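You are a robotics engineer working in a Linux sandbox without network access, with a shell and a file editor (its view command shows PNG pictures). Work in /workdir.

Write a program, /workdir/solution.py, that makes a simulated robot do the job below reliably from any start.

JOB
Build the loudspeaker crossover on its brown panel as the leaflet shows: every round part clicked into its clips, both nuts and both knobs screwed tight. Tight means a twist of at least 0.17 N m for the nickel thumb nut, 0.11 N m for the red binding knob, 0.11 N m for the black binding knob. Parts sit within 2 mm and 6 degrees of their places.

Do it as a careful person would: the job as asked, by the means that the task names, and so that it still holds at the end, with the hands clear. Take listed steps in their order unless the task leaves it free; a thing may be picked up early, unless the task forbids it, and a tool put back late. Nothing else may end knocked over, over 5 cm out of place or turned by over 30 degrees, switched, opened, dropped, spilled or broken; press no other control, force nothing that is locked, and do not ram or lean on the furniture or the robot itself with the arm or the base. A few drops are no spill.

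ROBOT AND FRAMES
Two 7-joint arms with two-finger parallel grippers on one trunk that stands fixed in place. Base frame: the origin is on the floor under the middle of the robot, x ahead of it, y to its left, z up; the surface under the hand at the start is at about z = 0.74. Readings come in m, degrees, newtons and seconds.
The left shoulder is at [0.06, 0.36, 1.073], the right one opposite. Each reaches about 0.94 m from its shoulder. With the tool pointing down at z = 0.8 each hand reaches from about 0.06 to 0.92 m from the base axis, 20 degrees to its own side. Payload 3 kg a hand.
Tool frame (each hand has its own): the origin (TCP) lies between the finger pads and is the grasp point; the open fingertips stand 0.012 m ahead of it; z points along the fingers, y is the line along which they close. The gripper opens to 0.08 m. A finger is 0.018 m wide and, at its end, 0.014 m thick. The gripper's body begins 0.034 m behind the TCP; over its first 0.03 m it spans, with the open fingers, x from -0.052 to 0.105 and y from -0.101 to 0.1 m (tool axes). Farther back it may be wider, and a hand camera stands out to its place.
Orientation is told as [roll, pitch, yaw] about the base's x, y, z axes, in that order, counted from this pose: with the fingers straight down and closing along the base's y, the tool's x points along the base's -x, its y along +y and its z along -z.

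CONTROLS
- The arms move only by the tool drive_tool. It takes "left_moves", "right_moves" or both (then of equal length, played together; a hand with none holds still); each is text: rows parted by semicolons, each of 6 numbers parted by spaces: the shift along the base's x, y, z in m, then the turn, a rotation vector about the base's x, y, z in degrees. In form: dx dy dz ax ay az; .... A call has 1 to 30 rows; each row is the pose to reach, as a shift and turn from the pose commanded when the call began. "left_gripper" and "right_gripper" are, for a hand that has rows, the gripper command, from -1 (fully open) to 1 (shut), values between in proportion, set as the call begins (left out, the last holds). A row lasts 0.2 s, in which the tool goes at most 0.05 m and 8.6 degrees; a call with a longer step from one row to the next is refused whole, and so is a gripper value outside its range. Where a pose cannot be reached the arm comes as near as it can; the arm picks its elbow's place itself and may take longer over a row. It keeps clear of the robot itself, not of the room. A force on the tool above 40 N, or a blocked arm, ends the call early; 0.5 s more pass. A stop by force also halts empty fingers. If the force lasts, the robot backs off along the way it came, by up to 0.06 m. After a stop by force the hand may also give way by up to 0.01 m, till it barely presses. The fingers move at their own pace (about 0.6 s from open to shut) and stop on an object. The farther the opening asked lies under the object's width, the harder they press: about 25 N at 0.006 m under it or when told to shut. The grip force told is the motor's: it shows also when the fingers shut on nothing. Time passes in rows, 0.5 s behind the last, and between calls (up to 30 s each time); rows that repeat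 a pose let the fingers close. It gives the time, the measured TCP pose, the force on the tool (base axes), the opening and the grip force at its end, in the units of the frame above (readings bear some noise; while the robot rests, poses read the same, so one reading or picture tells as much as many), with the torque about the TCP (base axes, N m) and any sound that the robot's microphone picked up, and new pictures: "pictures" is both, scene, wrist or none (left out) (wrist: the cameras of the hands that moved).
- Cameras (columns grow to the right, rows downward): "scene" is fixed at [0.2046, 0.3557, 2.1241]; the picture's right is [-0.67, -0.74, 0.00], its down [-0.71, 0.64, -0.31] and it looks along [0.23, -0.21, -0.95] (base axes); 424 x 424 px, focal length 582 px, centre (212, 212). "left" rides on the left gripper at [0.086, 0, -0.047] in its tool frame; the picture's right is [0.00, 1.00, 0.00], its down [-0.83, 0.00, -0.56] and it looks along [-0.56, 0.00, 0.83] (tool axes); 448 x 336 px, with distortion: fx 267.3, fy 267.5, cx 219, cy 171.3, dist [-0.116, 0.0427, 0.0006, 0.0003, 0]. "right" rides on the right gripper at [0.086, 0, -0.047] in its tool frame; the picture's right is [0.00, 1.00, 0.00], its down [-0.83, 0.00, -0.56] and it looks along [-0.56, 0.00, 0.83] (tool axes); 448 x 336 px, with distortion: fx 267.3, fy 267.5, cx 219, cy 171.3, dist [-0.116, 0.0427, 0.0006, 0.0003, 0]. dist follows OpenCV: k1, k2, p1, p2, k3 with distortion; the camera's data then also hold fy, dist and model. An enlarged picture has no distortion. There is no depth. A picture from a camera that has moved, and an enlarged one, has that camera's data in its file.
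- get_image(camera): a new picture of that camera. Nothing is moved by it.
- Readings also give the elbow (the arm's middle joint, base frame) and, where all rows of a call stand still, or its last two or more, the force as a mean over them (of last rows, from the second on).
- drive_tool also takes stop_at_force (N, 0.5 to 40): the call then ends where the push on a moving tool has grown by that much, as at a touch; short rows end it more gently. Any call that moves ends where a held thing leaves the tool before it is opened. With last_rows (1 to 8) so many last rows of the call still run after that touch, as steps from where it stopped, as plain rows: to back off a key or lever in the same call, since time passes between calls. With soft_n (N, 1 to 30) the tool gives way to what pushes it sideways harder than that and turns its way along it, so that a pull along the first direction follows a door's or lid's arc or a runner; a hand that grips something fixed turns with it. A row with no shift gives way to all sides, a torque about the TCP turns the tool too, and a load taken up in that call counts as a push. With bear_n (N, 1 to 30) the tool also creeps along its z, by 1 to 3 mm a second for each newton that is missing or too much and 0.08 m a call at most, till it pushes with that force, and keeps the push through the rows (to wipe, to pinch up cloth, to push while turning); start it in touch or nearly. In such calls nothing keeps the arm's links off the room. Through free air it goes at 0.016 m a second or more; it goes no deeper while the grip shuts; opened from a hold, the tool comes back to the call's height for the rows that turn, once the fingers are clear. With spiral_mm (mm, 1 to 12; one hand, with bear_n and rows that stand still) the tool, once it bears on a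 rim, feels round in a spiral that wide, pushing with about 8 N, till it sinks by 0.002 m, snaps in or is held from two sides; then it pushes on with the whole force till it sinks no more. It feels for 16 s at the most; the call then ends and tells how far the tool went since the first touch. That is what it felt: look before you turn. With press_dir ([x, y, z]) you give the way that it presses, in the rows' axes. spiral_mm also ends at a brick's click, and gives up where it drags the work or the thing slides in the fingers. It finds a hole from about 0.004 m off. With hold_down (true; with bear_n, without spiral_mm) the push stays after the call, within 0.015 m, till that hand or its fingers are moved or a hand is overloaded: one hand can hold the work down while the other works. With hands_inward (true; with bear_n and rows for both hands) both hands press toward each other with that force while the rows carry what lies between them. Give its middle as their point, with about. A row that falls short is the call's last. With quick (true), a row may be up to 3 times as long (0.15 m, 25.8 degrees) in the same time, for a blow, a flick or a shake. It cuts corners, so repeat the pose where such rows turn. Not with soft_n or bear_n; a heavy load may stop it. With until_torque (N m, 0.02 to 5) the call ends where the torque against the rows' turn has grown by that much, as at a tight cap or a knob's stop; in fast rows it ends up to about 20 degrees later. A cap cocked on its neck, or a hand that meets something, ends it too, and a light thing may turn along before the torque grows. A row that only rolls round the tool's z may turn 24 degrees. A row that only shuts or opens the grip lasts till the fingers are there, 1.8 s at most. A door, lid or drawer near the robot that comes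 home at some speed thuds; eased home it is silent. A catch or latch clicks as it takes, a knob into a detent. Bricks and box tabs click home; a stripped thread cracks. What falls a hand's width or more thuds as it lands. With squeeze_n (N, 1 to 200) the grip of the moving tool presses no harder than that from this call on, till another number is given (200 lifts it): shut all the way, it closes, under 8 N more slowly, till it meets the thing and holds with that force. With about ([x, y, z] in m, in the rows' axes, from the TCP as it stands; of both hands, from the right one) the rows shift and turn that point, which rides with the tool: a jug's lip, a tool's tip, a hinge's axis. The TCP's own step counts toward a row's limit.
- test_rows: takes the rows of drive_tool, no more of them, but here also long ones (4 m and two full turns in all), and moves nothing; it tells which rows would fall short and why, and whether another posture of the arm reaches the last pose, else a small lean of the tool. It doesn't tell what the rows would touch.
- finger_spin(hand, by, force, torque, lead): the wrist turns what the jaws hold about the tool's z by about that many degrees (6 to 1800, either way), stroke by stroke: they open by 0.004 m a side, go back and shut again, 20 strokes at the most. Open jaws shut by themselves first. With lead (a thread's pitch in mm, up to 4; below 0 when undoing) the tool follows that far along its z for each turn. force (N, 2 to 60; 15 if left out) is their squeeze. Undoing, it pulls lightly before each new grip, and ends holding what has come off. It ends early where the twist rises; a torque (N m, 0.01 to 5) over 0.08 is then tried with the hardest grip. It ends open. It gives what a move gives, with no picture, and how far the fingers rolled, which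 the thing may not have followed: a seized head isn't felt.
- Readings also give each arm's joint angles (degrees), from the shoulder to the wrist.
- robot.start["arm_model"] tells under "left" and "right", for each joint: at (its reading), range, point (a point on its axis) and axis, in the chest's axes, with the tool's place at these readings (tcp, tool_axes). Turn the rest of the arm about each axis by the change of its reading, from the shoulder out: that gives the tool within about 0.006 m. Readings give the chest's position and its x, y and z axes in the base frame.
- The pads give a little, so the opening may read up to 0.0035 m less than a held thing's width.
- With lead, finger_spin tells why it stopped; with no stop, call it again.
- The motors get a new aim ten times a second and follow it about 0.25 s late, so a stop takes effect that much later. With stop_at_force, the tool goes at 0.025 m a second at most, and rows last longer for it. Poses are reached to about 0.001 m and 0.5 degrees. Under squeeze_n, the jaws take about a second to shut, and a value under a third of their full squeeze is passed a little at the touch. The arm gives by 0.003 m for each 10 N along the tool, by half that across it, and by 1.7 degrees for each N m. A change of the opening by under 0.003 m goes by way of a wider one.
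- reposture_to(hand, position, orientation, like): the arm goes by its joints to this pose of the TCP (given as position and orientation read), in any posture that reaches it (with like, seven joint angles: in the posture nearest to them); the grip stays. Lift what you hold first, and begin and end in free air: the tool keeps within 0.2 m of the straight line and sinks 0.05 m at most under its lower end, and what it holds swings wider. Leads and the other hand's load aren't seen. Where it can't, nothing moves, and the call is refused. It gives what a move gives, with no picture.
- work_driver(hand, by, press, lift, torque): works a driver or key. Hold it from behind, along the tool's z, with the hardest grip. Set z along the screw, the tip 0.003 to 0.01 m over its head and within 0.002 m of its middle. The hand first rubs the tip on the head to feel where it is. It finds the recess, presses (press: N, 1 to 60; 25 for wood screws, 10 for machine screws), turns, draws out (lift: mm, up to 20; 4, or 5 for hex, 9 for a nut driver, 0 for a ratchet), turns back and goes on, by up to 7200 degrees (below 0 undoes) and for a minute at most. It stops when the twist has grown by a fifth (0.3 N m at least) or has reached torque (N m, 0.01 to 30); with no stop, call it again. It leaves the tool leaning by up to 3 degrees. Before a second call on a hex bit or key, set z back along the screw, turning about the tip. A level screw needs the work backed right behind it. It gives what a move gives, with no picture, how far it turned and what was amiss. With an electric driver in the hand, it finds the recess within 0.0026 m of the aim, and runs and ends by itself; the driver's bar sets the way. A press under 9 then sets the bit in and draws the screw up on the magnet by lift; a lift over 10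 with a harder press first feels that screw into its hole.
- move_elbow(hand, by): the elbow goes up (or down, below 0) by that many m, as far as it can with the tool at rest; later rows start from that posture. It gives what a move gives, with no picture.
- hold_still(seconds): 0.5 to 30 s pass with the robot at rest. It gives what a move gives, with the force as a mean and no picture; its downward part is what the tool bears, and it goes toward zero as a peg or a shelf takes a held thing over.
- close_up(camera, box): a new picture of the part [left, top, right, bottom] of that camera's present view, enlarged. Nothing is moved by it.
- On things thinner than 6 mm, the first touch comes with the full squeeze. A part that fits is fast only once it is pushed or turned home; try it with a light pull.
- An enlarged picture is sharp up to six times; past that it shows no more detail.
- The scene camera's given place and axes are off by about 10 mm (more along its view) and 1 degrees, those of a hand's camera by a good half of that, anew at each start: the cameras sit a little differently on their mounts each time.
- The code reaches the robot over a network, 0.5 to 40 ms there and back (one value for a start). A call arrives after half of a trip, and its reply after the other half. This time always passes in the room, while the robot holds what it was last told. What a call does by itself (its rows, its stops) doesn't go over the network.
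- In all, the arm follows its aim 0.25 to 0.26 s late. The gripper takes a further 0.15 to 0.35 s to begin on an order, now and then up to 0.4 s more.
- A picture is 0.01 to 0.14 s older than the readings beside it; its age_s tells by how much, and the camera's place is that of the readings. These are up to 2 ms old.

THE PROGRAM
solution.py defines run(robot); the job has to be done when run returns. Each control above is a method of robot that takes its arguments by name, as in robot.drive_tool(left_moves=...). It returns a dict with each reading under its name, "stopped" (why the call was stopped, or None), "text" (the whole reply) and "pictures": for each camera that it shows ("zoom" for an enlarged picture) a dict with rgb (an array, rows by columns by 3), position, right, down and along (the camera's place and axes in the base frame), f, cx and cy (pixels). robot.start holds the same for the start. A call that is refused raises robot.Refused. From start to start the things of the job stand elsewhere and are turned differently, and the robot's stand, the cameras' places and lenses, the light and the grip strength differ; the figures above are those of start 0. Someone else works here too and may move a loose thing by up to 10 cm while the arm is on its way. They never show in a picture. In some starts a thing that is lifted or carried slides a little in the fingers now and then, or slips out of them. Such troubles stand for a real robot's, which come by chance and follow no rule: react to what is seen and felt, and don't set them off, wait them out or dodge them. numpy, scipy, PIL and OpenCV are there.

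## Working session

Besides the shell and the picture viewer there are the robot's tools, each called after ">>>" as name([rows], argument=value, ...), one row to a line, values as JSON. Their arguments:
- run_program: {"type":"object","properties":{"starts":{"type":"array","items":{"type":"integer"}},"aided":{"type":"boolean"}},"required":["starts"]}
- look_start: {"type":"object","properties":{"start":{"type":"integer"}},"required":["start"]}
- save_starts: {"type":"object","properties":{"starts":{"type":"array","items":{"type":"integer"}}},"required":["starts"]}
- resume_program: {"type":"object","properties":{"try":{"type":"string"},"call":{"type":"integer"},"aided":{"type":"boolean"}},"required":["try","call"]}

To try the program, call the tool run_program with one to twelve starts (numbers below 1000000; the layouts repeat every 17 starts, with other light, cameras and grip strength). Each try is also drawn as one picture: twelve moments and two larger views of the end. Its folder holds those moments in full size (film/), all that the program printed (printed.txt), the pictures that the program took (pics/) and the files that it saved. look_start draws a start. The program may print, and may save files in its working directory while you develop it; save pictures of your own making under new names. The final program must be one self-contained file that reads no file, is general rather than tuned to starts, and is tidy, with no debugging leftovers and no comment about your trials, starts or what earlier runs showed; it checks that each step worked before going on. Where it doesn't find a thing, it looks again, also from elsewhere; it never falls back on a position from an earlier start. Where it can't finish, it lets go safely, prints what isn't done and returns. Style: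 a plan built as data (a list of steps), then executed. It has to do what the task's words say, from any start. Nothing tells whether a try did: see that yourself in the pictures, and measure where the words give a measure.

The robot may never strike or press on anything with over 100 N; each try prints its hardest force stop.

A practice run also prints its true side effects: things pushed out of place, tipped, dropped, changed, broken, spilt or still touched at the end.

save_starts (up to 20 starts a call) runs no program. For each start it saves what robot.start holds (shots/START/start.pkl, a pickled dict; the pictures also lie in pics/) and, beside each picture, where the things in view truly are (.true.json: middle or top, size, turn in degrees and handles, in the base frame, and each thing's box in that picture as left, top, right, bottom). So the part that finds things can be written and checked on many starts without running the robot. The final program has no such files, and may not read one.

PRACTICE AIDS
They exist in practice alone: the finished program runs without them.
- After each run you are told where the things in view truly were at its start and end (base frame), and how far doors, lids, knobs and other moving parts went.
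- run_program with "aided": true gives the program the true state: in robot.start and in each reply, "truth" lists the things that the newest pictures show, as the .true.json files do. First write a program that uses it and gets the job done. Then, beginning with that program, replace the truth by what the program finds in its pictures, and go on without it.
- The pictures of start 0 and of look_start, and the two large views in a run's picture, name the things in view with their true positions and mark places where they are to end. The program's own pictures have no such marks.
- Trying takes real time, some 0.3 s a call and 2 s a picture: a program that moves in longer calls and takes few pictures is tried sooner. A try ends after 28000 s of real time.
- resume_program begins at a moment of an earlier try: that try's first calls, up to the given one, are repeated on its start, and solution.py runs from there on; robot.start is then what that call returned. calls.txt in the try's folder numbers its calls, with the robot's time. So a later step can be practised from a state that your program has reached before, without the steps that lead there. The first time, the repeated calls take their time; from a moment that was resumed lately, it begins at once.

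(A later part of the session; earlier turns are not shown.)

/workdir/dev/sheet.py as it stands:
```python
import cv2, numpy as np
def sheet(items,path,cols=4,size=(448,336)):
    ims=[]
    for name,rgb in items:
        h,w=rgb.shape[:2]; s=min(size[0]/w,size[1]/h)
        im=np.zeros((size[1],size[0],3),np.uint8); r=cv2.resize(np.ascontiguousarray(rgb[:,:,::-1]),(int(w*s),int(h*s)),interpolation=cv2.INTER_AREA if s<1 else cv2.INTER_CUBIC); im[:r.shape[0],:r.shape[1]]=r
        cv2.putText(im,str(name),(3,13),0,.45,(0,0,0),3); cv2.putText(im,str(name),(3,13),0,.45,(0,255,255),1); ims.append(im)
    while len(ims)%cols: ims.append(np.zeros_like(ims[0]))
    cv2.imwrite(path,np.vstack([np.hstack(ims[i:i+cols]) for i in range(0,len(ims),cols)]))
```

```bash
cd /workdir && cat src/d_table.py src/e_room.py
```

```text
# ---------------------------------------------------------------- the table and what lies on it

def joined(tiles):
    """One view from enlarged pictures that a camera took from one place."""
    first, focal = tiles[0], 560.0
    spans = np.array([(np.array([[0, 0], tile.size - 1]) - tile.centre) / tile.focal for tile in tiles]) * focal
    low, high = spans[:, 0].min(0), spans[:, 1].max(0)
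    size = tuple((high - low).astype(int))
    total, cover = 0, 1e-6
    for tile in tiles:
        gain = focal / tile.focal
        warp = np.c_[np.diag(gain), -tile.centre * gain - low]
        fade = np.outer(*(np.minimum(np.arange(n), np.arange(n)[::-1]).clip(1, 30) - 1 for n in tile.size[::-1]))
        fade = cv2.warpAffine(np.float32(fade), warp, size)[..., None]
        total, cover = total + fade * cv2.warpAffine(tile.rgb, warp, size), cover + fade
    view = copy.copy(first)
    view.rgb, view.size = np.uint8(total / cover), np.array(size)
    view.focal, view.centre = np.array([focal, focal]), -low
    return view, cv2.erode(np.uint8(cover[..., 0] > 0.5), np.ones((9, 9)), borderValue=0) > 0


def surface(part, spacing=1.0):
    """Points all over a part."""
    corners = part.kind.corners
    along = np.r_[0, np.cumsum(np.linalg.norm(np.diff(corners, axis=0), axis=1))]
    r, h = (np.interp(np.r_[np.arange(0, along[-1], spacing), along], along, corners[:, k]) for k in (0, 1))
    angles = np.arange(0, 2 * np.pi, spacing * MM / part.kind.radius)
    circle = np.c_[np.cos(angles), np.sin(angles)] @ np.linalg.svd(part.axis[None])[2][1:]
    return part.centre + (r[:, None, None] * circle + h[:, None, None] * part.axis).reshape(-1, 3) * MM


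def reach_down(kind, axes):
    """How far under its middle a part's lowest point lies."""
    cos = axes[..., 2, None]
    return (kind.corners[:, 0] * np.sqrt(np.maximum(1 - cos ** 2, 0)) - kind.corners[:, 1] * cos).max(-1) * MM


def disc(radius):
    return cv2.getStructuringElement(cv2.MORPH_ELLIPSE, (2 * radius + 1, 2 * radius + 1))


def grown(mask, radius):
    return cv2.dilate(np.uint8(mask), disc(radius)) > 0


class Table:
    """A map of the table, from views of it: what is bare, what is tray, and how high the rest may stand."""
    STEP, SHAPE = 2 * MM, (400, 620)

    def __init__(self, panel, sights):
        self.corner = panel[:2] - [0.36, 0.58]
        self.xy = self.corner + np.moveaxis(np.indices(self.SHAPE), 0, -1) * self.STEP
        tints = np.vstack([sight.colour[::8, ::8][sight.valid[::8, ::8]] for sight in sights])
        counts, *_ = np.histogram2d(tints[:, 1], tints[:, 2], np.arange(-1.5, 1.5, 0.06))
        counts[22:28, 22:28] = 0
        peak = np.array(np.unravel_index(counts.argmax(), counts.shape)) * 0.06 - 1.47
        self.tint = np.median(tints[np.linalg.norm(tints[:, 1:] - peak, axis=1) < 0.1], 0)
        self.bare, self.tray, self.seen = np.zeros((3, *self.SHAPE), bool)
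        self.take(sights)
        self.top = cv2.fillConvexPoly(np.zeros(self.SHAPE, np.uint8), cv2.convexHull(cv2.findNonZero(
            np.uint8(~grown(~self.bare, 3)))), 1)
        self.top = grown(self.top, 3)
        self.tray &= self.top & ~self.bare
        self.slope = self.leaflets(panel)
        self.ground = self.doubt = None

    def take(self, sights):
        """Makes these the views in which parts are looked for."""
        self.sights, self.things = sights, []
        for sight in sights:
            off = sight.colour - self.tint
            bare = (np.linalg.norm(off[..., 1:], axis=2) < 0.11) & (np.abs(off[..., 0] + 0.15) < 0.65)
            bare = cv2.morphologyEx(np.uint8(bare), cv2.MORPH_OPEN, disc(3))
            plain = ~grown(np.linalg.norm(sight.edges, axis=2) > 0.4, 3) & (bare == 0)
            plain &= np.linalg.norm(sight.colour[..., 1:], axis=2) < 0.2
            count, patches = cv2.connectedComponents(cv2.morphologyEx(np.uint8(plain), cv2.MORPH_OPEN, disc(4)))
            areas = np.bincount(self.laid(sight, np.uint16(patches), TRAY_Z).ravel(), minlength=count) * self.STEP ** 2
            tray = (patches > 0) & (areas[patches] > 0.0045)
            self.bare |= self.laid(sight, bare, TABLE_Z) > 0
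            self.tray |= self.laid(sight, np.uint8(tray), TRAY_Z) > 0
            self.seen |= self.laid(sight, np.ones_like(bare), TABLE_Z) > 0
            self.things.append((bare == 0) & ~grown(tray, 4))

    def laid(self, sight, image, z):
        """An image of that view laid on the map at a height; zero where the view doesn't reach."""
        square = np.float32([[0, 0], [0, 1], [1, 1], [1, 0]]) * 20
        near = sight.view.on_plane(sight.view.sight(sight.view.size / 2), z)[0]
        square += np.float32((near[:2] - self.corner)[::-1] / self.STEP)
        pixels = sight.view.pixel(np.c_[self.corner + square[:, ::-1] * self.STEP, np.full(4, z)])
        warp = cv2.getPerspectiveTransform(square, np.float32(pixels))
        ahead = (self.xy - sight.view.place[:2]) @ sight.view.axes[:2, 2] > (sight.view.place[2] - z) * sight.view.axes[2, 2]
        return ahead * cv2.warpPerspective(image * sight.valid, warp, self.SHAPE[::-1],
                                           flags=cv2.INTER_NEAREST | cv2.WARP_INVERSE_MAP)

    def cells(self, points):
        at = np.rint((points[..., :2] - self.corner) / self.STEP).astype(int)
        return at[..., 0].clip(0, self.SHAPE[0] - 1), at[..., 1].clip(0, self.SHAPE[1] - 1)

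    def leaflets(self, panel):
        """The height of what leans behind the work: it rises from where the bare table is last seen."""
        x = self.xy[..., 0]
        foot = np.where(grown(~grown(~self.bare, 1), 1), x, 0).max(0) + self.STEP
        hidden = (foot > panel[0] + 0.1) & (foot < np.where(self.seen, x, 0).max(0) - 0.008)
        foot = grey_closing(np.where(hidden, foot, x.max() + 0.01), 35)
        return np.where(x >= foot, np.minimum(TABLE_Z + 0.004 + LEAFLET_SLOPE * (x - foot), TABLE_Z + LEAFLET_HEIGHT), 0)

    def on_panel(self, panel, margin=0):
        local = base_to_panel(panel, np.dstack([self.xy, np.zeros(self.SHAPE)]))
        return (np.abs(local[..., :2]) < np.array(PANEL_SIZE[:2]) / 2 + margin).all(-1)

    def with_panel(self, panel):
        """The heights of the ground with the panel, its clips and its posts."""
        heights = np.where(self.on_panel(panel), np.maximum(self.ground, PANEL_Z), self.ground)
        for step in PLAN:
            radius, end = step.kind.radius / MM, step.kind.length / MM / 2
            if step.kind.rod:
                ahead, left = np.meshgrid(np.arange(-radius - 2, radius + 2.1), np.arange(end - 7, end + 3.1))
                ahead, left, top = np.r_[ahead, ahead], np.r_[left, -left], step.base + 2 * radius
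            else:
                (ahead, left), top = np.mgrid[-2:3, -2:3], POST_HEIGHTS[step.spot]
            points = panel_to_base(panel, np.dstack([ahead, left, 0 * left]) + [*step.spot, top])
            np.maximum.at(heights, self.cells(points), points[..., 2])
        return heights

    def level(self, panel, parts):
        """Works out the ground's height, and where there may be something on it besides these parts and the panel."""
        other = np.zeros(self.SHAPE, bool)
        for sight in self.sights:
            shown = np.ones(sight.valid.shape, np.uint8)
            for part in parts:
                pixels = sight.view.pixel(surface(part, 3.0))
                if sight.view.shows(pixels).any():
                    cv2.fillConvexPoly(shown, cv2.convexHull(np.int32(pixels.round())), 0)
            shown = cv2.erode(shown, disc(7))
            other |= (self.laid(sight, shown, TABLE_Z) > 0) & (self.laid(sight, shown, TRAY_Z) > 0)
        near_parts = grown(self.with_parts(np.zeros(self.SHAPE), parts) > 0, 10)
        known = self.bare | self.tray
        nearest = tuple(distance_transform_edt(~known, return_distances=False, return_indices=True))
        tray = (self.tray[nearest] | (grown(self.tray, 3) & ~known)) & ~self.on_panel(panel, 2)
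        self.ground = np.maximum(np.where(tray, TRAY_Z, TABLE_Z), self.slope)
        self.doubt = ~(known | (near_parts & ~other) | self.on_panel(panel, 6) | (grown(self.bare, 4) & grown(self.tray, 4)))

    def with_parts(self, heights, parts):
        heights = heights.copy()
        for part in parts:
            points = surface(part)
            np.maximum.at(heights, self.cells(points), points[:, 2])
        return heights

    def sights_on(self, point, count=3):
        """The nearest views that show a point well."""
        def shows(sight):
            pixels = sight.view.pixel(point + 0.018 * np.array([[1, 0, 0], [-1, 0, 0], [0, 1, 0], [0, -1, 0]]))
            return sight.view.shows(pixels).all() and sight.valid[tuple(np.int32(pixels).T[::-1])].all()

        best = sorted(filter(shows, self.sights), key=lambda sight: np.linalg.norm(sight.view.place - point))
        return [sight.near(point, 0.065) for sight in best[:count]]

    def leads(self, kind, allowed):
        """Places where something stands that has a part's colour, the likeliest first."""
        mean, stray = COLOURS[kind.colour]
        alike = [1 / (1 + cv2.transform(((sight.colour - np.float32(mean)) / np.float32(stray)) ** 2,
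                                        np.ones((1, 3))) ** 2 / 9) * things + np.float32(1e-6)
                 for sight, things in zip(self.sights, self.things)]
        top = 1.7 * kind.radius if kind.rod else kind.length
        score = 0
        for z in (TABLE_Z + top, TRAY_Z + top):
            maps = np.array([self.laid(sight, image, z) for sight, image in zip(self.sights, alike)])
            score = np.maximum(score, maps.sum(0) / np.maximum((maps > 0).sum(0), 1))
        score = cv2.GaussianBlur(np.float32(score * allowed), (0, 0), 0.4 * kind.radius / self.STEP)
        for _ in range(110):
            _, best, _, at = cv2.minMaxLoc(score)
            if best < 0.14:
                break
            yield self.xy[at[::-1]]
            cv2.circle(score, at, round(max(0.012, 0.35 * kind.length, 0.8 * kind.radius) / self.STEP), 0, -1)

    def resting(self, kind):
        """A penalty on poses that reach into the table or a leaflet, or hang in the air."""
        def penalty(centres, axes):
            at = self.cells(centres)
            foot = centres[:, 2] - reach_down(kind, axes) - TABLE_Z
            odd = ~self.top[at] | (self.slope[at] > TABLE_Z + 0.01) | (kind.rod & (np.abs(axes[:, 2]) > 0.75))
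            return 30 * np.maximum(-foot - 0.001, 0) + 10 * np.maximum(foot - 0.028, 0) + 0.2 * odd
        return penalty

    def search(self, kind, allowed, count):
        """The best finds of a kind of part among the allowed cells."""
        penalty, finds = self.resting(kind), []
        for spot in self.leads(kind, allowed):
            sights = self.sights_on(np.r_[spot, TRAY_Z])[:2]
            finds += guesses(kind, spot, sights, penalty) if sights else []
        for keep, shift, tilt, finest in ((8 * count + 14, 3.0, 15, 1.2), (2 * count + 3, 1.5, 6, 0.5)):
            finds = [(part, self.sights_on(part.centre)) for part in best_apart(finds, keep)]
            finds = [refine(part, sights, shift, tilt, finest, penalty, count=100) for part, sights in finds if sights]
        finds = [(part, self.sights_on(part.centre)) for part in finds]
        finds = [(right_way_up(part, sights, 0.5, penalty), len(sights)) for part, sights in finds if sights]
        return [replace(part, match=part.match - 0.12 * (views == 1)) for part, views in finds]

    def find_parts(self, panel, wanted, known, phantoms):
        """Finds loose parts, as many of each kind as wanted tells: first round the panel, then on it and far off.
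        Phantoms are earlier finds that a closer look did not bear out."""
        parts = []
        free = self.top & (self.slope < TABLE_Z + 0.012) & (self.with_parts(np.zeros(self.SHAPE), known) == 0)
        usual = ~self.on_panel(panel, 2) & (np.abs(self.xy[..., 1] - panel[1]) < 0.4)
        for area, least in ((usual, FOUND), (grown(~usual, 5), FOUND + 0.1)):
            finds = []
            for kind, count in wanted.items():
                missing = count - sum(part.kind is kind for part in parts)
                finds += self.search(kind, free & area, missing) if missing > 0 else []
            for part in finds:
                part.match -= 0.12 * sum(ghost.kind is part.kind and np.linalg.norm(ghost.centre - part.centre) < 0.008
                                         for ghost in phantoms)
            for part in sorted(finds, key=lambda part: -part.match):
                if part.match > least and sum(other.kind is part.kind for other in parts) < wanted[part.kind]:
                    parts += [] if any(overlap(part, other) for other in parts + known) else [part]
        return parts


def best_apart(finds, count):
    """The best finds, leaving out those that repeat a better one."""
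    kept = []
    for part in sorted(finds, key=lambda part: -part.match):
        if not any(np.linalg.norm(part.centre - other.centre) < 0.003 and abs(part.axis @ other.axis) > 0.97
                   for other in kept):
            kept.append(part)
    return kept[:count]


def inside(part, points):
    along = (points - part.centre) @ part.axis
    out = np.linalg.norm(points - part.centre - along[:, None] * part.axis, axis=1)
    return (np.abs(along) < part.kind.length / 2) & (out < part.kind.radius)


def overlap(part, other):
    return any(inside(b, a.centre + 0.7 * (surface(a, 4.0) - a.centre)).mean() > 0.15
               for a, b in ((part, other), (other, part)))


def guesses(kind, spot, sights, penalty, scatter=5.0):
    """The likeliest poses of a part near a spot: one lying flat and one at any lean."""
    chance = np.random.default_rng(1)
    flat, count = (600, 1000) if kind.rod else (300, 1100)
    axes = chance.normal(size=(count, 3))
    axes[:, 2] *= 0.25 if kind.rod else 1.5
    axes[:flat] *= [1, 1, 0] if kind.rod else [0, 0, 1]
    axes /= np.linalg.norm(axes, axis=1, keepdims=True)
    foot = chance.choice([TABLE_Z, TRAY_Z, TRAY_Z + (0.004 if kind.rod else 0.008)], count, p=[0.5, 0.35, 0.15])
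    centres = np.c_[spot + chance.normal(size=(count, 2)) * scatter * MM, foot + reach_down(kind, axes)]
    scores = likeness(kind, centres, axes, sights, 2.0) - penalty(centres, axes)
    return [Part(kind, centres[i], axes[i], scores[i]) for i in (scores[:flat].argmax(), flat + scores[flat:].argmax())]


def right_way_up(part, sights, finest, penalty):
    """For a part with a top and a foot: the better of its pose and the one upside down."""
    if not part.kind.sided:
        return part
    waist = part.kind.waist[:, 1].mean() * MM * part.axis
    flipped = refine(Part(part.kind, part.centre + 2 * waist, -part.axis), sights, 1.5, 8, finest, penalty)
    return max(part, flipped, key=lambda p: p.match)


def follow_panel(views, panel, mount, covers):
    """The panel's place as views from one point show its print, and the number of points of the print that agree.
    Covers are the parts that may hide some of it."""
    points = panel_to_base(panel, LINE_POINTS)
    rays = views[0].place - points
    ways = (points[:, None] + (rays / rays[:, 2:])[:, None] * np.arange(0.5, 90, 2)[:, None] * MM).reshape(-1, 3)
    hidden = np.zeros(len(points), bool)
    for part in covers:
        hidden |= inside(part, ways).reshape(len(points), -1).any(1)
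    prior = np.r_[panel + line_shift(views, panel, 8), mount]
    slack = np.r_[0.01, 0.01, 0.0004, 0.02, 1e-7 * np.ones(6)]
    state = prior
    for width in (2, 1):
        lines = [find_lines(view, state[:4], width) for view in views]
        lines = [(which[~hidden[which]], sight[~hidden[which]]) for which, sight in lines]
        state, misses = fit_lines(views, lines, prior, slack, state, 0.15 * width)
    return np.r_[state[:2], panel[2], state[3]], int((misses < 0.3).sum())


# ---------------------------------------------------------------- choosing poses for the hand

# Points on the hand in mm of the tool frame; a finger's y counts outward from its pad.
FINGER = MM * np.array([(x, y, 12.5) for x in np.linspace(-9, 9, 5) for y in np.linspace(0, 14, 5)] +
                       [(x, y, z) for x in (-9, 0, 9) for y, z in ((0, 3), (14, 3), (0, -6), (14, -6), (19, -10), (26, -16))])
BODY = MM * np.array([(x, y, -34 if abs(y) < 80 else -41) for x in (-15, 15) for y in np.linspace(-101, 101, 17)] +
                     [(x, y, -43 - max(x - 45, 0) / 4) for x in np.linspace(-52, 105, 14) for y in (-22, 0, 22)] +
                     [revolved(r, z, t) for r, z in ((50, -75), (60, -150)) for t in np.arange(12) * np.pi / 6])
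FINGERTIP = 0.0125
TILTS = np.arange(-35, 56, 5.0)
SQUARE = {'clip': 10, 'slip': 10, 'screw': 3.5}


def fingers(openings):
    one = FINGER + np.multiply.outer(openings, LEFT / 2)[..., None, :]
    return np.concatenate([one, one * [1, -1, 1]], -2)


class Room:
    """How high things stand on the table: known things spread to the sides by a little (tight) and by more (loose),
    things that may be there (doubtful), and all of them together (highest)."""

    def __init__(self, table, heights):
        self.cells = table.cells
        self.tight, self.loose = (cv2.dilate(np.float32(heights), disc(radius)) for radius in (1, 3))
        self.doubtful = np.float32(table.doubt * (TABLE_Z + UNKNOWN_HEIGHT))
        self.highest = np.maximum(self.loose, cv2.dilate(self.doubtful, disc(3)))

    def sunk(self, heights, places, axes, points):
        """How deep points of the tool frame lie in these heights, at each of many poses."""
        spots = places[:, None] + points @ axes.swapaxes(1, 2)
        return heights[self.cells(spots)] - spots[..., 2]

    def crowding(self, places, axes, openings):
        """A cost on poses at which the hand touches things or comes near them."""
        points = fingers(openings)
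        tight = np.clip(self.sunk(self.tight, places, axes, points) / MM + 1.4, 0, 4)
        loose = np.clip(self.sunk(self.loose, places, axes, points) / MM, 0, 4)
        doubtful = self.sunk(self.doubtful, places, axes, points) > 0.01
        body = np.maximum(self.sunk(self.highest, places, axes, BODY).max(1) / MM + 7, 0)
        return 15 * tight.mean(1) + tight.max(1) + 1.5 * loose.mean(1) + 12 * doubtful.mean(1) + body ** 2 / 2


@dataclass(eq=False)
class Pose:
    arm: Arm
    place: np.ndarray
    axes: np.ndarray
    opening: float
    cost: float

    def back(self, by):
        return self.place - by * self.axes[:, 2]


def tilted(axes, degrees):
    """Tool axes turned about the line along which the fingers close."""
    return axes @ Rotation.from_rotvec(np.multiply.outer(degrees, LEFT), degrees=True).as_matrix()


def skew(kind, axes):
    """The tilt of the hand that makes a part lie or stand as on the panel, from the part's axis in the tool frame."""
    x, z = axes[..., 0], axes[..., 2]
    angle = np.degrees(np.arctan2(z, x) if kind.rod else np.arctan2(x, -z))
    return np.where(np.abs(axes[..., 1]) > 0.7, 0, angle if kind.sided else wrap(2 * angle) / 2)


def rest_cost(kind, off):
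    """A cost on letting a part go that many degrees off its right attitude: it drops back, or stays on its side."""
    off = np.abs(wrap(off) if kind.sided else wrap(2 * off) / 2)
    return np.minimum((off / 7) ** 2, 18 + ((off - 90) / 7) ** 2)


def lean_cost(axes):
    return (np.degrees(np.arccos(np.clip(-axes[..., 2, 2], -1, 1))) / 22) ** 2


def grips(part):
    """Ways to take a part: the tool's axes, the part's width between the pads and a shift along the tool's x."""
    kind, ways = part.kind, []
    level = unit(np.cross(part.axis, UP) + 1e-6 * LEFT)
    lines = [(turn(part.axis, angle) @ level, 2 * kind.radius) for angle in range(0, 360, 10)]
    lines += [(sign * part.axis, kind.length) for sign in (-1, 1) if kind.rod]
    for line, width in lines:
        if abs(line[2]) < 0.6:
            down = unit(line[2] * line - UP)
            upright = np.c_[np.cross(line, down), line, down]
            square = np.clip(-skew(kind, upright.T @ part.axis), TILTS[0], TILTS[-1])
            for tilt in [square, *TILTS[1::2]]:
                shifts = (-4, 0, 4) if kind.rod and width < kind.length else {0, -0.12 * tilt * (abs(tilt) > 15)}
                ways += [(tilted(upright, tilt), width, shift * MM) for shift in shifts]
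    return (np.array(column) for column in zip(*ways))


def best_grasp(room, arms, part, seats, step, bias):
    """The best pose in which to take a part, minding what comes after. Seats tells for each arm what it costs to fit
    the part; bias adds the caller's own costs."""
    kind = part.kind
    axes, widths, shifts = grips(part)
    held = part.axis @ axes
    off = skew(kind, held)
    staged = 12 + (rest_cost(kind, off[:, None] - TILTS[1:-1]) + np.abs(TILTS[1:-1]) / 20).min(1)
    direct = np.where((np.abs(off) < SQUARE[step.action] - 2) & (np.abs(held[:, 1]) < 0.7), 0.4 * np.abs(off), BARRED)
    options = []
    for bite in np.unique(np.maximum(kind.bite - np.array([0, 0.7, 1.4, 2.5, 4, 5, 6.5]) * MM, MM)):
        places = part.waist() + (bite - FINGERTIP) * axes[..., 2] - shifts[:, None] * axes[..., 0]
        closed = room.crowding(places, axes, widths + 0.003) + room.crowding(places - 0.02 * axes[..., 2], axes, widths + 0.012)
        for play, tax in ((0.014, 0), (0.008, 1.5)):
            costs = closed + room.crowding(places, axes, widths + play) + tax + 0.008 / bite + lean_cost(axes) + 200 * np.abs(shifts)
            for arm in arms:
                total = costs + arm.strain(places, axes) + np.minimum(direct + seats[arm], staged) + bias(arm, places, axes)
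                i = total.argmin()
                options.append(Pose(arm, places[i], axes[i], widths[i] + play, total[i]))
    return min(options, key=lambda pose: pose.cost)


def best_seat(room, arm, held, seat, inertia=0.2):
    """The best pose of the tool that brings a held part (given in the tool frame) to its seat; inertia is the cost of
    turning the hand from where it is."""
    kind = held.kind
    along = math.degrees(math.atan2(seat.axis[1], seat.axis[0]))
    yaws = [along, along + 180] if kind.rod else np.arange(-180, 180, 15)
    axes = tilted(np.array([attitude(yaw=yaw) for yaw in yaws]), skew(kind, held.axis))
    places, openings = seat.centre - axes @ held.centre, np.full(len(axes), 2 * kind.radius + 0.006)
    costs = room.crowding(places + 0.003 * UP, axes, openings) + arm.strain(places, axes) + 0.6 * (1 + axes[:, 0, 0])
    i = (costs + inertia * np.linalg.norm(axes - arm.axes, axis=(1, 2))).argmin()
    return Pose(arm, places[i], axes[i], openings[i], costs[i])


def best_rest(room, arms, arm, held, panel):
    """The best pose of the tool in which to set a held part down on the free table before the panel."""
    kind = held.kind
    off = skew(kind, held.axis)
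    tilts = np.r_[np.clip(off, TILTS[0], TILTS[-1]), TILTS]
    axes = np.concatenate([tilted(attitude(yaw=yaw), tilts) for yaw in range(-180, 180, 30)])
    lying = axes @ held.axis
    wrong = np.tile(rest_cost(kind, off - tilts) * (abs(held.axis[1]) < 0.7), 12) + 4 * lying[:, 0] ** 2
    openings, options = np.full(len(axes), arm.width + 0.008), []
    ring = 0.05 * np.array([revolved(r, 0, t) for r in (0, 0.4, 0.7, 1) for t in np.arange(16) * np.pi / 8])
    for ahead, left in np.mgrid[-130:-261:-30, -180:181:30].reshape(2, -1).T:
        spot = panel_to_base(panel, [ahead, left, -PANEL_SIZE[2]])
        taken = np.mean(room.highest[room.cells(spot + ring)] > TABLE_Z + 0.002)
        if taken < 0.3:
            places = spot + np.outer(reach_down(kind, lying), UP) - axes @ held.centre
            costs = wrong + room.crowding(places + 0.002 * UP, axes, openings) + arm.strain(places, axes) + 0.5 * lean_cost(axes)
            costs += 200 * taken + sum(100 * max(0.05 - other.slack(spot, TOOL_DOWN), 0) for other in arms) - ahead / 100
            i = costs.argmin()
            options.append(Pose(arm, places[i], axes[i], openings[i], costs[i]))
    if not options:
        raise Trouble('there is no free place on the table')
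    return min(options, key=lambda pose: pose.cost)
```

```bash
cd /workdir && cat dev/spy.py dev/build.sh dev/ks.py dev/sub.py; ls runs/021_start2 | head -8; wc -l runs/021_*/log.txt
```

```text
import pickle, time, traceback
np.set_printoptions(suppress=True, linewidth=250, precision=4)
LOG = open('log.txt', 'w'); CALLS = open('moves.txt', 'w'); KEPT = []
class G: t = 0; n = 0; truth = {}; off = None; panel = None; robot = None; fresh = []; real = time.time()
def log(*a): print('%d/%.0f' % (G.n, G.t), *a, file=LOG, flush=True)
class Spy:
    def __init__(s, robot): s.r = robot; s.start = robot.start; s.Refused = robot.Refused; G.robot = s; s.note(robot.start)
    def note(s, r):
        G.t = r.get('time_s', G.t)
        if r.get('truth'):
            G.fresh = r['truth']
            for t in r['truth']:
                if 'panel' in t['name']: G.panel = (np.array(t['centre']), t['yaw'], G.t)
    def __getattr__(s, n):
        def f(**k):
            G.n += 1
            try: r = getattr(s.r, n)(**k)
            except s.Refused as e: log('REFUSED', n, k, e); raise
            s.note(r)
            if n == 'drive_tool':
                side = 'left' if 'left_moves' in k else 'right'; rows = k[side + '_moves'].split(';')
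                heard = [l for l in r['text'].split('\n') if l.startswith('heard') or 'short' in l]
                print(G.n, G.t, side[0], len(rows), np.array(rows[-1].split(), float), {a: b for a, b in k.items() if 'moves' not in a}, '->', r[side + '_position'], r[side + '_orientation'], r[side + '_wrist_force'], r[side + '_torque'][2], r[side + '_grip_width'], r[side + '_finger_force'], r[side + '_joint angles'], r['stopped'], heard, file=CALLS, flush=True)
                if heard: log('  ', heard)
                if r['stopped'] and 'grew by the amount' not in r['stopped']: log('   stop:', r['stopped'][:150])
            return r
        return f
def true_panel(panel):
    if G.panel is None or G.t - G.panel[2] > 3: return ''
    G.off = np.zeros(3)
    return 'TRUE err %s yaw %.1f/%.0f' % (((panel[:2] - G.off[:2] - G.panel[0][:2]) * 1000).round(1), np.degrees(panel[3]), G.panel[1])
def nearest(part):
    c = [t for t in G.fresh if t['name'] == part.kind.name]
    return min(c, key=lambda t: np.linalg.norm(t['centre'] - part.centre)) if c else None
def true_error(part):
    t = nearest(part)
    return '' if t is None else 'TRUE err %s tilt %s' % (((part.centre - (0 if G.off is None else G.off) - t['centre']) * 1000).round(1), t['tilt'])
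def true_part(part):
    if not G.truth_on: return ''
    side = min(('left', 'right'), key=lambda s: np.linalg.norm(G.bench.arms[s == 'right'].place - part.centre))
    G.robot.close_up(camera=side, box=[190, 240, 250, 285]); t = nearest(part)
    return '' if t is None else 'TRUE %s yaw %s tilt %s' % (t['centre'], t['yaw'], t['tilt'])
def draw(view, part):
    rgb = view.rgb.copy(); k = part.kind; a = part.axis; eye = view.place - part.centre; e1 = unit(eye - (eye @ a) * a + 1e-9); F = np.c_[e1, np.cross(a, e1), a]; e = eye @ F / .001
    r = k.rims; vis = np.maximum(((e - r[:, :3]) * r[:, 6:9]).sum(1), ((e - r[:, :3]) * r[:, 9:12]).sum(1)) > 0
    f = k.flanks; c = np.minimum(f[:, 0] / e[0], 1); P = np.vstack([r[vis, :3], np.c_[f[:, 0] * c, f[:, 0] * f[:, 2] * np.sqrt(1 - c * c), f[:, 1]]])
    for p in view.pixel(part.centre + P @ F.T * .001): cv2.circle(rgb, tuple(np.rint(p * 16).astype(int).tolist()), 20, (255, 0, 255), -1, cv2.LINE_AA, 4)
    return rgb
def packed(sg): 
    d = dict(sg.view.__dict__); d['rgb'] = cv2.imencode('.png', sg.view.rgb)[1]
    return d, np.packbits(sg.valid), np.median((log_colour(cv2.GaussianBlur(sg.view.rgb.astype(np.float32), (0, 0), .9)) - sg.colour)[::20, ::20].reshape(-1, 3), 0)
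def keep(tag, what, sights):
    if tag == 'map':
        G.bench = what; G.truth_on = 'truth' in G.robot.start
        rec = dict(P=what.panel, parts=[(p.kind.name, p.centre, p.axis, p.match) for p in what.loose])
    else:
        rec = dict(part=(what.kind.name, what.centre, what.axis, what.match), tool=(G.bench.arm.place, G.bench.arm.axes), truth=nearest(what), off=G.off)
        cv2.imwrite('k%04d_%s.jpg' % (G.n, tag), np.hstack([cv2.resize(draw(s.view, what), (448, 336)) for s in sights])[..., ::-1])
    pickle.dump(dict(rec, tag=tag, n=G.n, views=[packed(s) for s in sights]), open('k%04d_%s.pkl' % (G.n, tag), 'wb'))
def report(bench):
    log('END done', len(bench.done), 'real %.0f' % (time.time() - G.real), 'panel', bench.panel)
_run = run
def run(robot):
    try: _run(robot)
    except Exception: log(traceback.format_exc()); raise
#!/bin/bash
# dev/build.sh [final] : builds solution.py; the dev build keeps the #DEV lines and adds dev/spy.py
cd /workdir
if [ "$1" = final ]; then cat src/[a-y]_*.py | grep -v '#DEV$' > solution.py; else cat src/[a-y]_*.py dev/spy.py "$@" > solution.py; fi
python3 -m py_compile solution.py && wc -l solution.py
import sys,glob,cv2,numpy as np
sys.path.insert(0,'/workdir/dev')
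from sheet import sheet
# ks.py RUN from to [pattern]
run=glob.glob('/workdir/runs/'+sys.argv[1])[0]; a,b=int(sys.argv[2]),int(sys.argv[3]); pat=sys.argv[4] if len(sys.argv)>4 else ''
items=[]
for f in sorted(glob.glob(run+'/k*%s.jpg'%pat)):
    n=int(f.split('/')[-1][1:5])
    if a<=n<=b:
        im=cv2.imread(f)[...,::-1]
        for i in range(im.shape[1]//448): items.append((f.split('/')[-1][1:-4],im[:,448*i:448*i+448].copy()))
sheet(items[:30],'/workdir/v/a.png',cols=min(6,len(items)),size=(300,225) if len(items)>8 else (448,336))
_co = Bench.carry_out
Bench.carry_out = lambda b, step: _co(b, step) if PLAN.index(step) in ONLY else None
ONLY = (0, 6, 7, 9)
calls.txt
film
film.png
k0171_map.pkl
k0177_look.jpg
k0177_look.pkl
k0184_hold.jpg
k0184_hold.pkl
   45 runs/021_start0/log.txt
   58 runs/021_start12/log.txt
  193 runs/021_start13/log.txt
  470 runs/021_start16/log.txt
  100 runs/021_start2/log.txt
  220 runs/021_start9/log.txt
 1086 total
```

```bash
cd /workdir && cut -c1-210 runs/021_start2/log.txt; echo; cut -c1-210 runs/021_start0/log.txt
```

```text
3/3 spot 0.81 [ 0.5585  0.0445  0.754  -0.0349]
45/24 calibrated left [559.8  40.4 754.   -0.8  -2.3  -1.5   7.2  -4.8  -4.7  -4.8] 2457 0.95 [ 1.1 -0.6 -0.2] [ 85.9   0.2 -48.1]
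130/67 calibrated right [559.8  40.2 754.    1.9   6.9  -0.2  10.7 -10.5   1.2   1.5] 2409 0.95 [-1.4 -0.   0.2] [ 85.8   0.  -47.3]
171/85 found 17 of 17 []
171/85 STEP white speaker fuse (-64, -86)
171/85 grasp left cost 4.0 [0.6596 0.4088 0.7541] [ 0. -0.  0.] 40.0 held [-4.  0.  7.]
177/122 look white speaker fuse 0.86 moved [ 1.4  0.4 -1.5] [-0.76 -0.65 -0.03] TRUE err [ 1.1  0.8 -1.4] tilt 0
181/126 down False [-0.1  0.4  0.5] [-0.9 -0.9  0. ]
184/128 hold 0.78 [-2.1  0.6  7.1] skew -0.5 was [-3.4 -0.   8.8] w 0.013 TRUE err [-0.3  0.6  0.3] tilt 1
190/133 track 76 [ 0.1 -0.3  0.  -3.4] TRUE err [-0.1 -0.1] yaw -0.1/-90
191/133 hold 0.72 [-2.2  0.2  7.2] skew -0.7 was [-2.1  0.6  7.1] w 0.013 TRUE err [ 0.1  0.4 -0.2] tilt 1
193/134 hold 0.7 [-1.4  0.   7.5] skew -0.8 was [-2.2  0.2  7.2] w 0.013 TRUE err [-0.5  0.6 -0.1] tilt 1
195/139    stop: stopped in row 12 (left hand): the force on the tool changed by as much as was asked; the commanded pose now lies on the row's line, as far along as t
195/139 clip True [-0.4 -0.   4.7] [-0.7  0.   1.3]
202/144 look white speaker fuse 0.9 moved [-0.7 -0.3  4.9] [-0.    1.   -0.01] TRUE err [ 0.1  0.7 -0.1] tilt 2
206/144 track 65 [-0.7  0.   0.  -0.4] TRUE err [-0.8 -0.1] yaw -0.1/-90
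206/144 inspect [ 0.  -0.3  4.9] 0.7
206/144 TROUBLE the white speaker fuse does not sit in its place
207/146 grasp left cost 1.9 [ 0.4951 -0.0462  0.7739] [-1. -0.  0.] -90.0 held [0. 0. 3.]
211/148 look white speaker fuse 0.83 moved [ 0.1 -0.1  0. ] [ 0.    1.   -0.01] TRUE err [ 0.2  0.7 -0.1] tilt 2
217/155 down False [ 0.2 -0.6  1.5] [0.  0.1 0. ]
220/160 clip False [-0.2 -0.4 -0.3] [-3.3  5.1 14.9]
221/160    ['heard: snap']
227/165 look white speaker fuse 0.84 moved [-0.3 -0.7  0.2] [ 0.    1.   -0.02] TRUE err [-0.2 -0.7  0.2] tilt 2
231/165 track 66 [ 0.2 -0.3  0.  -7.5] TRUE err [ 0.4 -0.3] yaw -0.5/-90
231/165 inspect [ 0.2 -0.9  0.2] 1.2
231/165 STEP green power resistor (-27, -86)
231/165 grasp left cost 2.1 [0.4489 0.3982 0.7544] [-0. -0.  0.] -78.0 held [-0.  -0.   5.5]
237/171 look green power resistor 0.78 moved [-0.7 -0.2 -2. ] [-0.21  0.98  0.  ] TRUE err [ 0.2 -0.1 -0.1] tilt 0
243/177 down False [ 0.3 -0.4  0.1] [0.1 0.6 0.4]
246/180 hold 0.78 [-0.3  0.2  8. ] skew -1.0 was [-0.6  0.   7.9] w 0.0129 TRUE err [-0.3  0.7  0.1] tilt 1
252/183 track 123 [-0.1  0.2  0.   4.1] TRUE err [ 0.3 -0.1] yaw -0.3/-90
253/183 hold 0.71 [0.3 0.3 7.4] skew -0.6 was [-0.3  0.2  8. ] w 0.0129 TRUE err [0.4 0.7 0.8] tilt 2
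255/185 hold 0.71 [0.1 0.2 7.3] skew -0.8 was [0.3 0.3 7.4] w 0.0129 TRUE err [-0.   1.1  0.3] tilt 1
260/191    stop: stopped in row 12 (left hand): the force on the tool changed by as much as was asked; the commanded pose now lies on the row's line, as far along as t
260/191 clip True [-0.7 -0.4  5.4] [-0.2  1.5  1.9]
267/196 look green power resistor 0.75 moved [-0.8 -1.6  4.2] [ 0.01  1.   -0.02] TRUE err [ 0.  -0.6 -0.8] tilt 1
271/196 track 86 [-0.5 -0.3  0.  -3.2] TRUE err [-0.2 -0.4] yaw -0.5/-90
271/196 inspect [-0.  -1.4  4.2] 1.0
271/196 TROUBLE the green power resistor does not sit in its place
272/198 grasp left cost 3.3 [ 0.5334 -0.0475  0.7768] [-1. 20.  0.] -91.0 held [-0. -0.  7.]
276/200 look green power resistor 0.76 moved [-0.1  0.8  0.7] [ 0.01  1.   -0.01] TRUE err [-0.1  0.2 -0.1] tilt 1
280/205 down False [ 0.2  0.1 -0.1] [ 0.6  0.2 -0.4]
283/209    ['heard: snap']
283/209 clip False [ 0.3 -0.2 -0.6] [-3.5  4.  13.2]
290/215 look green power resistor 0.76 moved [-0.4 -1.5 -1.1] [ 0.01  1.   -0.01] TRUE err [-0.3 -0.7 -1.1] tilt 20
294/215 track 87 [-0.2  0.3  0.  -0.2] TRUE err [-0.4 -0.1] yaw -0.5/-90
294/215 inspect [-0.2 -1.9 -1.1] 0.4
294/215 TROUBLE the green power resistor does not sit in its place
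295/216 grasp left cost 3.9 [ 0.5307 -0.0477  0.7686] [-0.  0.  0.] -91.0 held [0.  0.  3.7]
299/219 look green power resistor 0.78 moved [0.3 1.  0.8] [0.01 1.   0.  ] TRUE err [-0.   0.3 -0.3] tilt 20
307/228 down False [ 0.  -0.4  0.2] [-0.2 -0.4 -0.6]
310/230 clip False [ 0.  -0.9 -0.3] [ 2.6 -2.2  4.1]
317/236 look green power resistor 0.76 moved [ 0.  -0.8  0.1] [0.01 1.   0.01] TRUE err [-0.1  0.3  0.1] tilt 20
321/236 track 86 [ 0.1 -0.3  0.  -0.6] TRUE err [-0.3 -0.4] yaw -0.5/-90
321/236 inspect [-0.  -0.6  0.1] 0.6
321/236 STEP green power resistor (10, -86)
321/236 grasp left cost 9.1 [0.4794 0.2966 0.767 ] [ 8. -6.  0.] -37.0 held [-4.  0.  8.]
327/241 look green power resistor 0.78 moved [ 0.6  0.1 -0.2] [-0.8  0.6  0. ] TRUE err [ 0.1  0.5 -0.1] tilt 0
332/246    stop: stopped in row 3 (left hand): the force on the tool changed by as much as was asked; the commanded pose now lies on the row's line, as far along as th
332/246 down True [-1.   0.3 -6.1] [-0.4  0.4  0.7]
332/246 TROUBLE the fingers met something beside the green power resistor
333/247 grasp right cost 15.0 [0.4803 0.2971 0.7643] [ 8. -6.  0.] 143.0 held [4.  0.  5.5]
339/256 look green power resistor 0.73 moved [-0.2 -0.6  0.4] [-0.8  0.6 -0. ] TRUE err [-0.1 -0.1  0.3] tilt 0
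345/262    stop: stopped in row 4 (right hand): the force on the tool changed by as much as was asked; the commanded pose now lies on the row's line, as far along as t
345/262 down True [ 0.3 -0.2 -7.9] [-0.7 -0.3  0.2]
345/262 TROUBLE the fingers met something beside the green power resistor
346/263 grasp left cost 17.6 [0.4871 0.2925 0.7663] [ 0. -0.  0.] -37.0 held [4. 0. 7.]
352/270 look green power resistor 0.83 moved [ 0.2  0.2 -0.5] [-0.8  0.6  0. ] TRUE err [ 0.1  0.  -0.3] tilt 0
356/274    stop: stopped in row 5 (left hand): the force on the tool changed by as much as was asked; the commanded pose now lies on the row's line, as far along as th
356/274 down True [-0.2  0.2 -9.2] [ 0.7 -0.6 -0.4]
356/274 TROUBLE the fingers met something beside the green power resistor
357/275 grasp left cost 19.7 [0.4841 0.295  0.7667] [ 0. -0.  0.] -127.0 held [0. 0. 8.]
362/279 look green power resistor 0.75 moved [0.  0.4 0.6] [-0.81  0.59 -0.  ] TRUE err [0.1 0.4 0.3] tilt 0
367/284    stop: stopped in row 3 (left hand): the force on the tool changed by as much as was asked; the commanded pose now lies on the row's line, as far along as th
367/284 down True [ 1.1  0.4 -8.7] [0.2 0.2 3.3]
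367/284 TROUBLE the fingers met something beside the green power resistor
368/285 grasp right cost 20.2 [0.479  0.2951 0.7682] [ 16. -12.   0.] 144.0 held [ 4.  -0.   9.5]
375/294 look green power resistor 0.71 moved [-0.1 -0.6 -0.1] [-0.8  0.6 -0. ] TRUE err [ 0.  -0.2  0.2] tilt 0
380/299    stop: stopped in row 3 (right hand): the force on the tool changed by as much as was asked; the commanded pose now lies on the row's line, as far along as t
380/299 down True [ 0.1 -0.3 -3.1] [-1.1 -0.4  0.5]
380/299 TROUBLE the fingers met something beside the green power resistor
381/300 grasp right cost 22.3 [0.4834 0.294  0.769 ] [ 16. -12.   0.] 53.0 held [ 2.4 -0.   9.5]
386/304 look green power resistor 0.7 moved [ 0.7  0.9 -0.7] [-0.79  0.62 -0.02] TRUE err [ 0.7  0.6 -0.5] tilt 0
391/309    stop: stopped in row 4 (right hand): the force on the tool changed by as much as was asked; the commanded pose now lies on the row's line, as far along as t
391/309 down True [ -0.4   1.1 -11.1] [ 0.4 -0.4 -0.4]
391/309 TROUBLE the fingers met something beside the green power resistor
392/310 grasp left cost 22.7 [0.4816 0.2981 0.7665] [ 0. -0.  0.] -38.0 held [-4.  0.  8.]
398/318 look green power resistor 0.81 moved [-0.5 -0.4  0.4] [-0.8  0.6 -0. ] TRUE err [ 0.3  0.2 -0.1] tilt 0
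402/322    stop: stopped in row 5 (left hand): the force on the tool changed by as much as was asked; the commanded pose now lies on the row's line, as far along as th
402/322 down True [ 0.2  2.1 -6.8] [-0.2 -0.1 -0.1]
402/322 TROUBLE the fingers met something beside the green power resistor
403/323 grasp left cost 24.3 [0.4849 0.296  0.7686] [-16.  12.   0.] 53.0 held [-2.4 -0.   9.5]
408/327 look green power resistor 0.78 moved [-0.5  0.2  0.1] [-0.8  0.6 -0. ] TRUE err [-0.2  0.4 -0. ] tilt 0
414/333 down False [-1.6 -0.  -0.3] [0.4 2.4 1.8]
417/336 hold 0.82 [1.8 0.6 9.5] skew 0.0 was [ 0.4 -0.   8.9] w 0.051 TRUE err [-0.7  0.6 -0.1] tilt 1
417/336 rest 1.7 [ 0.3961 -0.0483  0.7564] [ 0. -0.  0.] -180.0
422/345 hold 0.79 [1.4 0.2 9.4] skew 0.0 was [1.8 0.6 9.5] w 0.051 TRUE err [-0.4  0.  -0.4] tilt 20
424/349    stop: stopped in row 7 (left hand): the force on the tool changed by as much as was asked; the commanded pose now lies on the row's line, as far along as th
429/356 END done 2 real 613 panel [ 0.5587  0.0396  0.754  -0.0093]

3/4 spot 0.86 [ 0.5545  0.0405  0.754  -0.0175]
45/23 calibrated left [559.2  40.2 754.    0.5   0.4   1.   -4.1  -3.2  -1.1  -9.2] 2420 0.95 [-0.6 -0.8  0.1] [ 85.9   0.1 -47.9]
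130/63 calibrated right [559.6  40.1 754.   -1.3   0.3  -2.7  -1.9   0.4   2.1   6.2] 2418 0.9 [0.5 1.3 0. ] [ 85.7   0.  -47.6]
171/78 found 17 of 17 []
171/78 STEP white speaker fuse (-64, -86)
171/78 grasp left cost 10.9 [0.5446 0.2956 0.7667] [-0. -0.  0.] -68.0 held [-0. -0.  8.]
177/115 look white speaker fuse 0.85 moved [ 0.8 -0.4 -0.2] [ 0.37 -0.93 -0.  ] TRUE err [-0.6  0.1 -0.6] tilt 23
181/119    stop: stopped in row 5 (left hand): the force on the tool changed by as much as was asked; the commanded pose now lies on the row's line, as far along as th
181/119 down True [-0.8  0.7 -9.3] [-0.6  0.3  0.3]
181/119 TROUBLE the fingers met something beside the white speaker fuse
182/120 grasp left cost 14.6 [0.5439 0.2988 0.7664] [ 0. -0.  0.] -68.0 held [-4.  0.  8.]
187/123 look white speaker fuse 0.85 moved [-0.3  0.6  0.6] [ 0.38 -0.93 -0.01] TRUE err [-0.9  0.8  0.1] tilt 23
191/127    stop: stopped in row 5 (left hand): the force on the tool changed by as much as was asked; the commanded pose now lies on the row's line, as far along as th
191/127 down True [ 0.2  0.1 -9.9] [ 0.4 -0.3  0.2]
191/127 TROUBLE the fingers met something beside the white speaker fuse
192/128 grasp left cost 19.7 [0.5451 0.2958 0.7661] [ 0. -0.  0.] 22.0 held [0. 0. 7.]
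197/132 look white speaker fuse 0.84 moved [-0.2 -0.4 -0.1] [ 0.37 -0.93 -0.  ] TRUE err [-1.   0.3 -0. ] tilt 23
202/137    stop: stopped in row 4 (left hand): the force on the tool changed by as much as was asked; the commanded pose now lies on the row's line, as far along as th
202/137 down True [ 0.6 -0.5 -4.5] [ 0.4 -0.3  0.2]
206/146 TROUBLE the fingers shut to 50 mm, not on the white speaker fuse
207/147 grasp left cost 22.1 [0.5464 0.2919 0.766 ] [ 0.  0. -0.] -68.0 held [4. 0. 7.]
211/150 look white speaker fuse 0.88 moved [-1.1  4.   0.3] [ 0.4  -0.92 -0.01] TRUE err [-1.2  0.6  0.3] tilt 23
216/155    stop: stopped in row 5 (left hand): the force on the tool changed by as much as was asked; the commanded pose now lies on the row's line, as far along as th
216/155 down True [ 0.4  0.5 -9.6] [ 0.  -0.2  0. ]
216/155 TROUBLE the fingers met something beside the white speaker fuse
217/156 grasp left cost 23.5 [0.5447 0.3    0.7691] [-8. 18.  0.] -157.0 held [2.4 0.  9.5]
222/160 look white speaker fuse 0.64 moved [-0.2 -0.8 -0.2] [ 0.36 -0.93 -0.01] TRUE err [-1.3 -0.2  0.2] tilt 23
228/166 down True [ 0.4  0.1 -1.5] [0.8 2.2 5.2]
232/174 TROUBLE the fingers shut to 51 mm, not on the white speaker fuse
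233/175 grasp left cost 24.7 [0.5455 0.294  0.7687] [-0. -0.  0.] -69.0 held [ 4.  -0.   9.5]
237/178 look white speaker fuse 0.85 moved [-1.   3.8  0.5] [ 0.4  -0.92 -0.02] TRUE err [-0.9  0.5  0.7] tilt 23
241/183    stop: stopped in row 5 (left hand): the force on the tool changed by as much as was asked; the commanded pose now lies on the row's line, as far along as th
241/183 down True [-0.6 -0.1 -6.7] [-0.7 -0.4  0.7]
241/183 TROUBLE the fingers met something beside the white speaker fuse
242/184 grasp left cost 23.3 [0.5418 0.301  0.7676] [ 4. -9.  0.] -157.0 held [-0.  0.  8.]
247/188 look white speaker fuse 0.76 moved [ 0.3 -0.6  0.1] [ 0.41 -0.91  0.02] TRUE err [-0.6 -0.1  0.8] tilt 23
252/194    stop: stopped in row 4 (left hand): the force on the tool changed by as much as was asked; the commanded pose now lies on the row's line, as far along as th
252/194 down True [-0.2  0.2 -1.6] [-0.9 -2.  -0.1]
256/202 TROUBLE the fingers shut to 51 mm, not on the white speaker fuse
257/203 grasp left cost 26.0 [0.5451 0.2969 0.7693] [-0. -0.  0.] -66.0 held [ 4.  -0.   9.5]
261/206 look white speaker fuse 0.87 moved [-1.1  3.1 -1.2] [ 0.42 -0.91 -0.01] TRUE err [-0.6  0.6 -0.4] tilt 23
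265/211    stop: stopped in row 5 (left hand): the force on the tool changed by as much as was asked; the commanded pose now lies on the row's line, as far along as th
265/211 down True [ 0.5  0.6 -9.4] [-0.3 -0.1  0.3]
265/211 TROUBLE the fingers met something beside the white speaker fuse
268/214 END done 0 real 406 panel [ 0.5596  0.0401  0.754  -0.0013]
```

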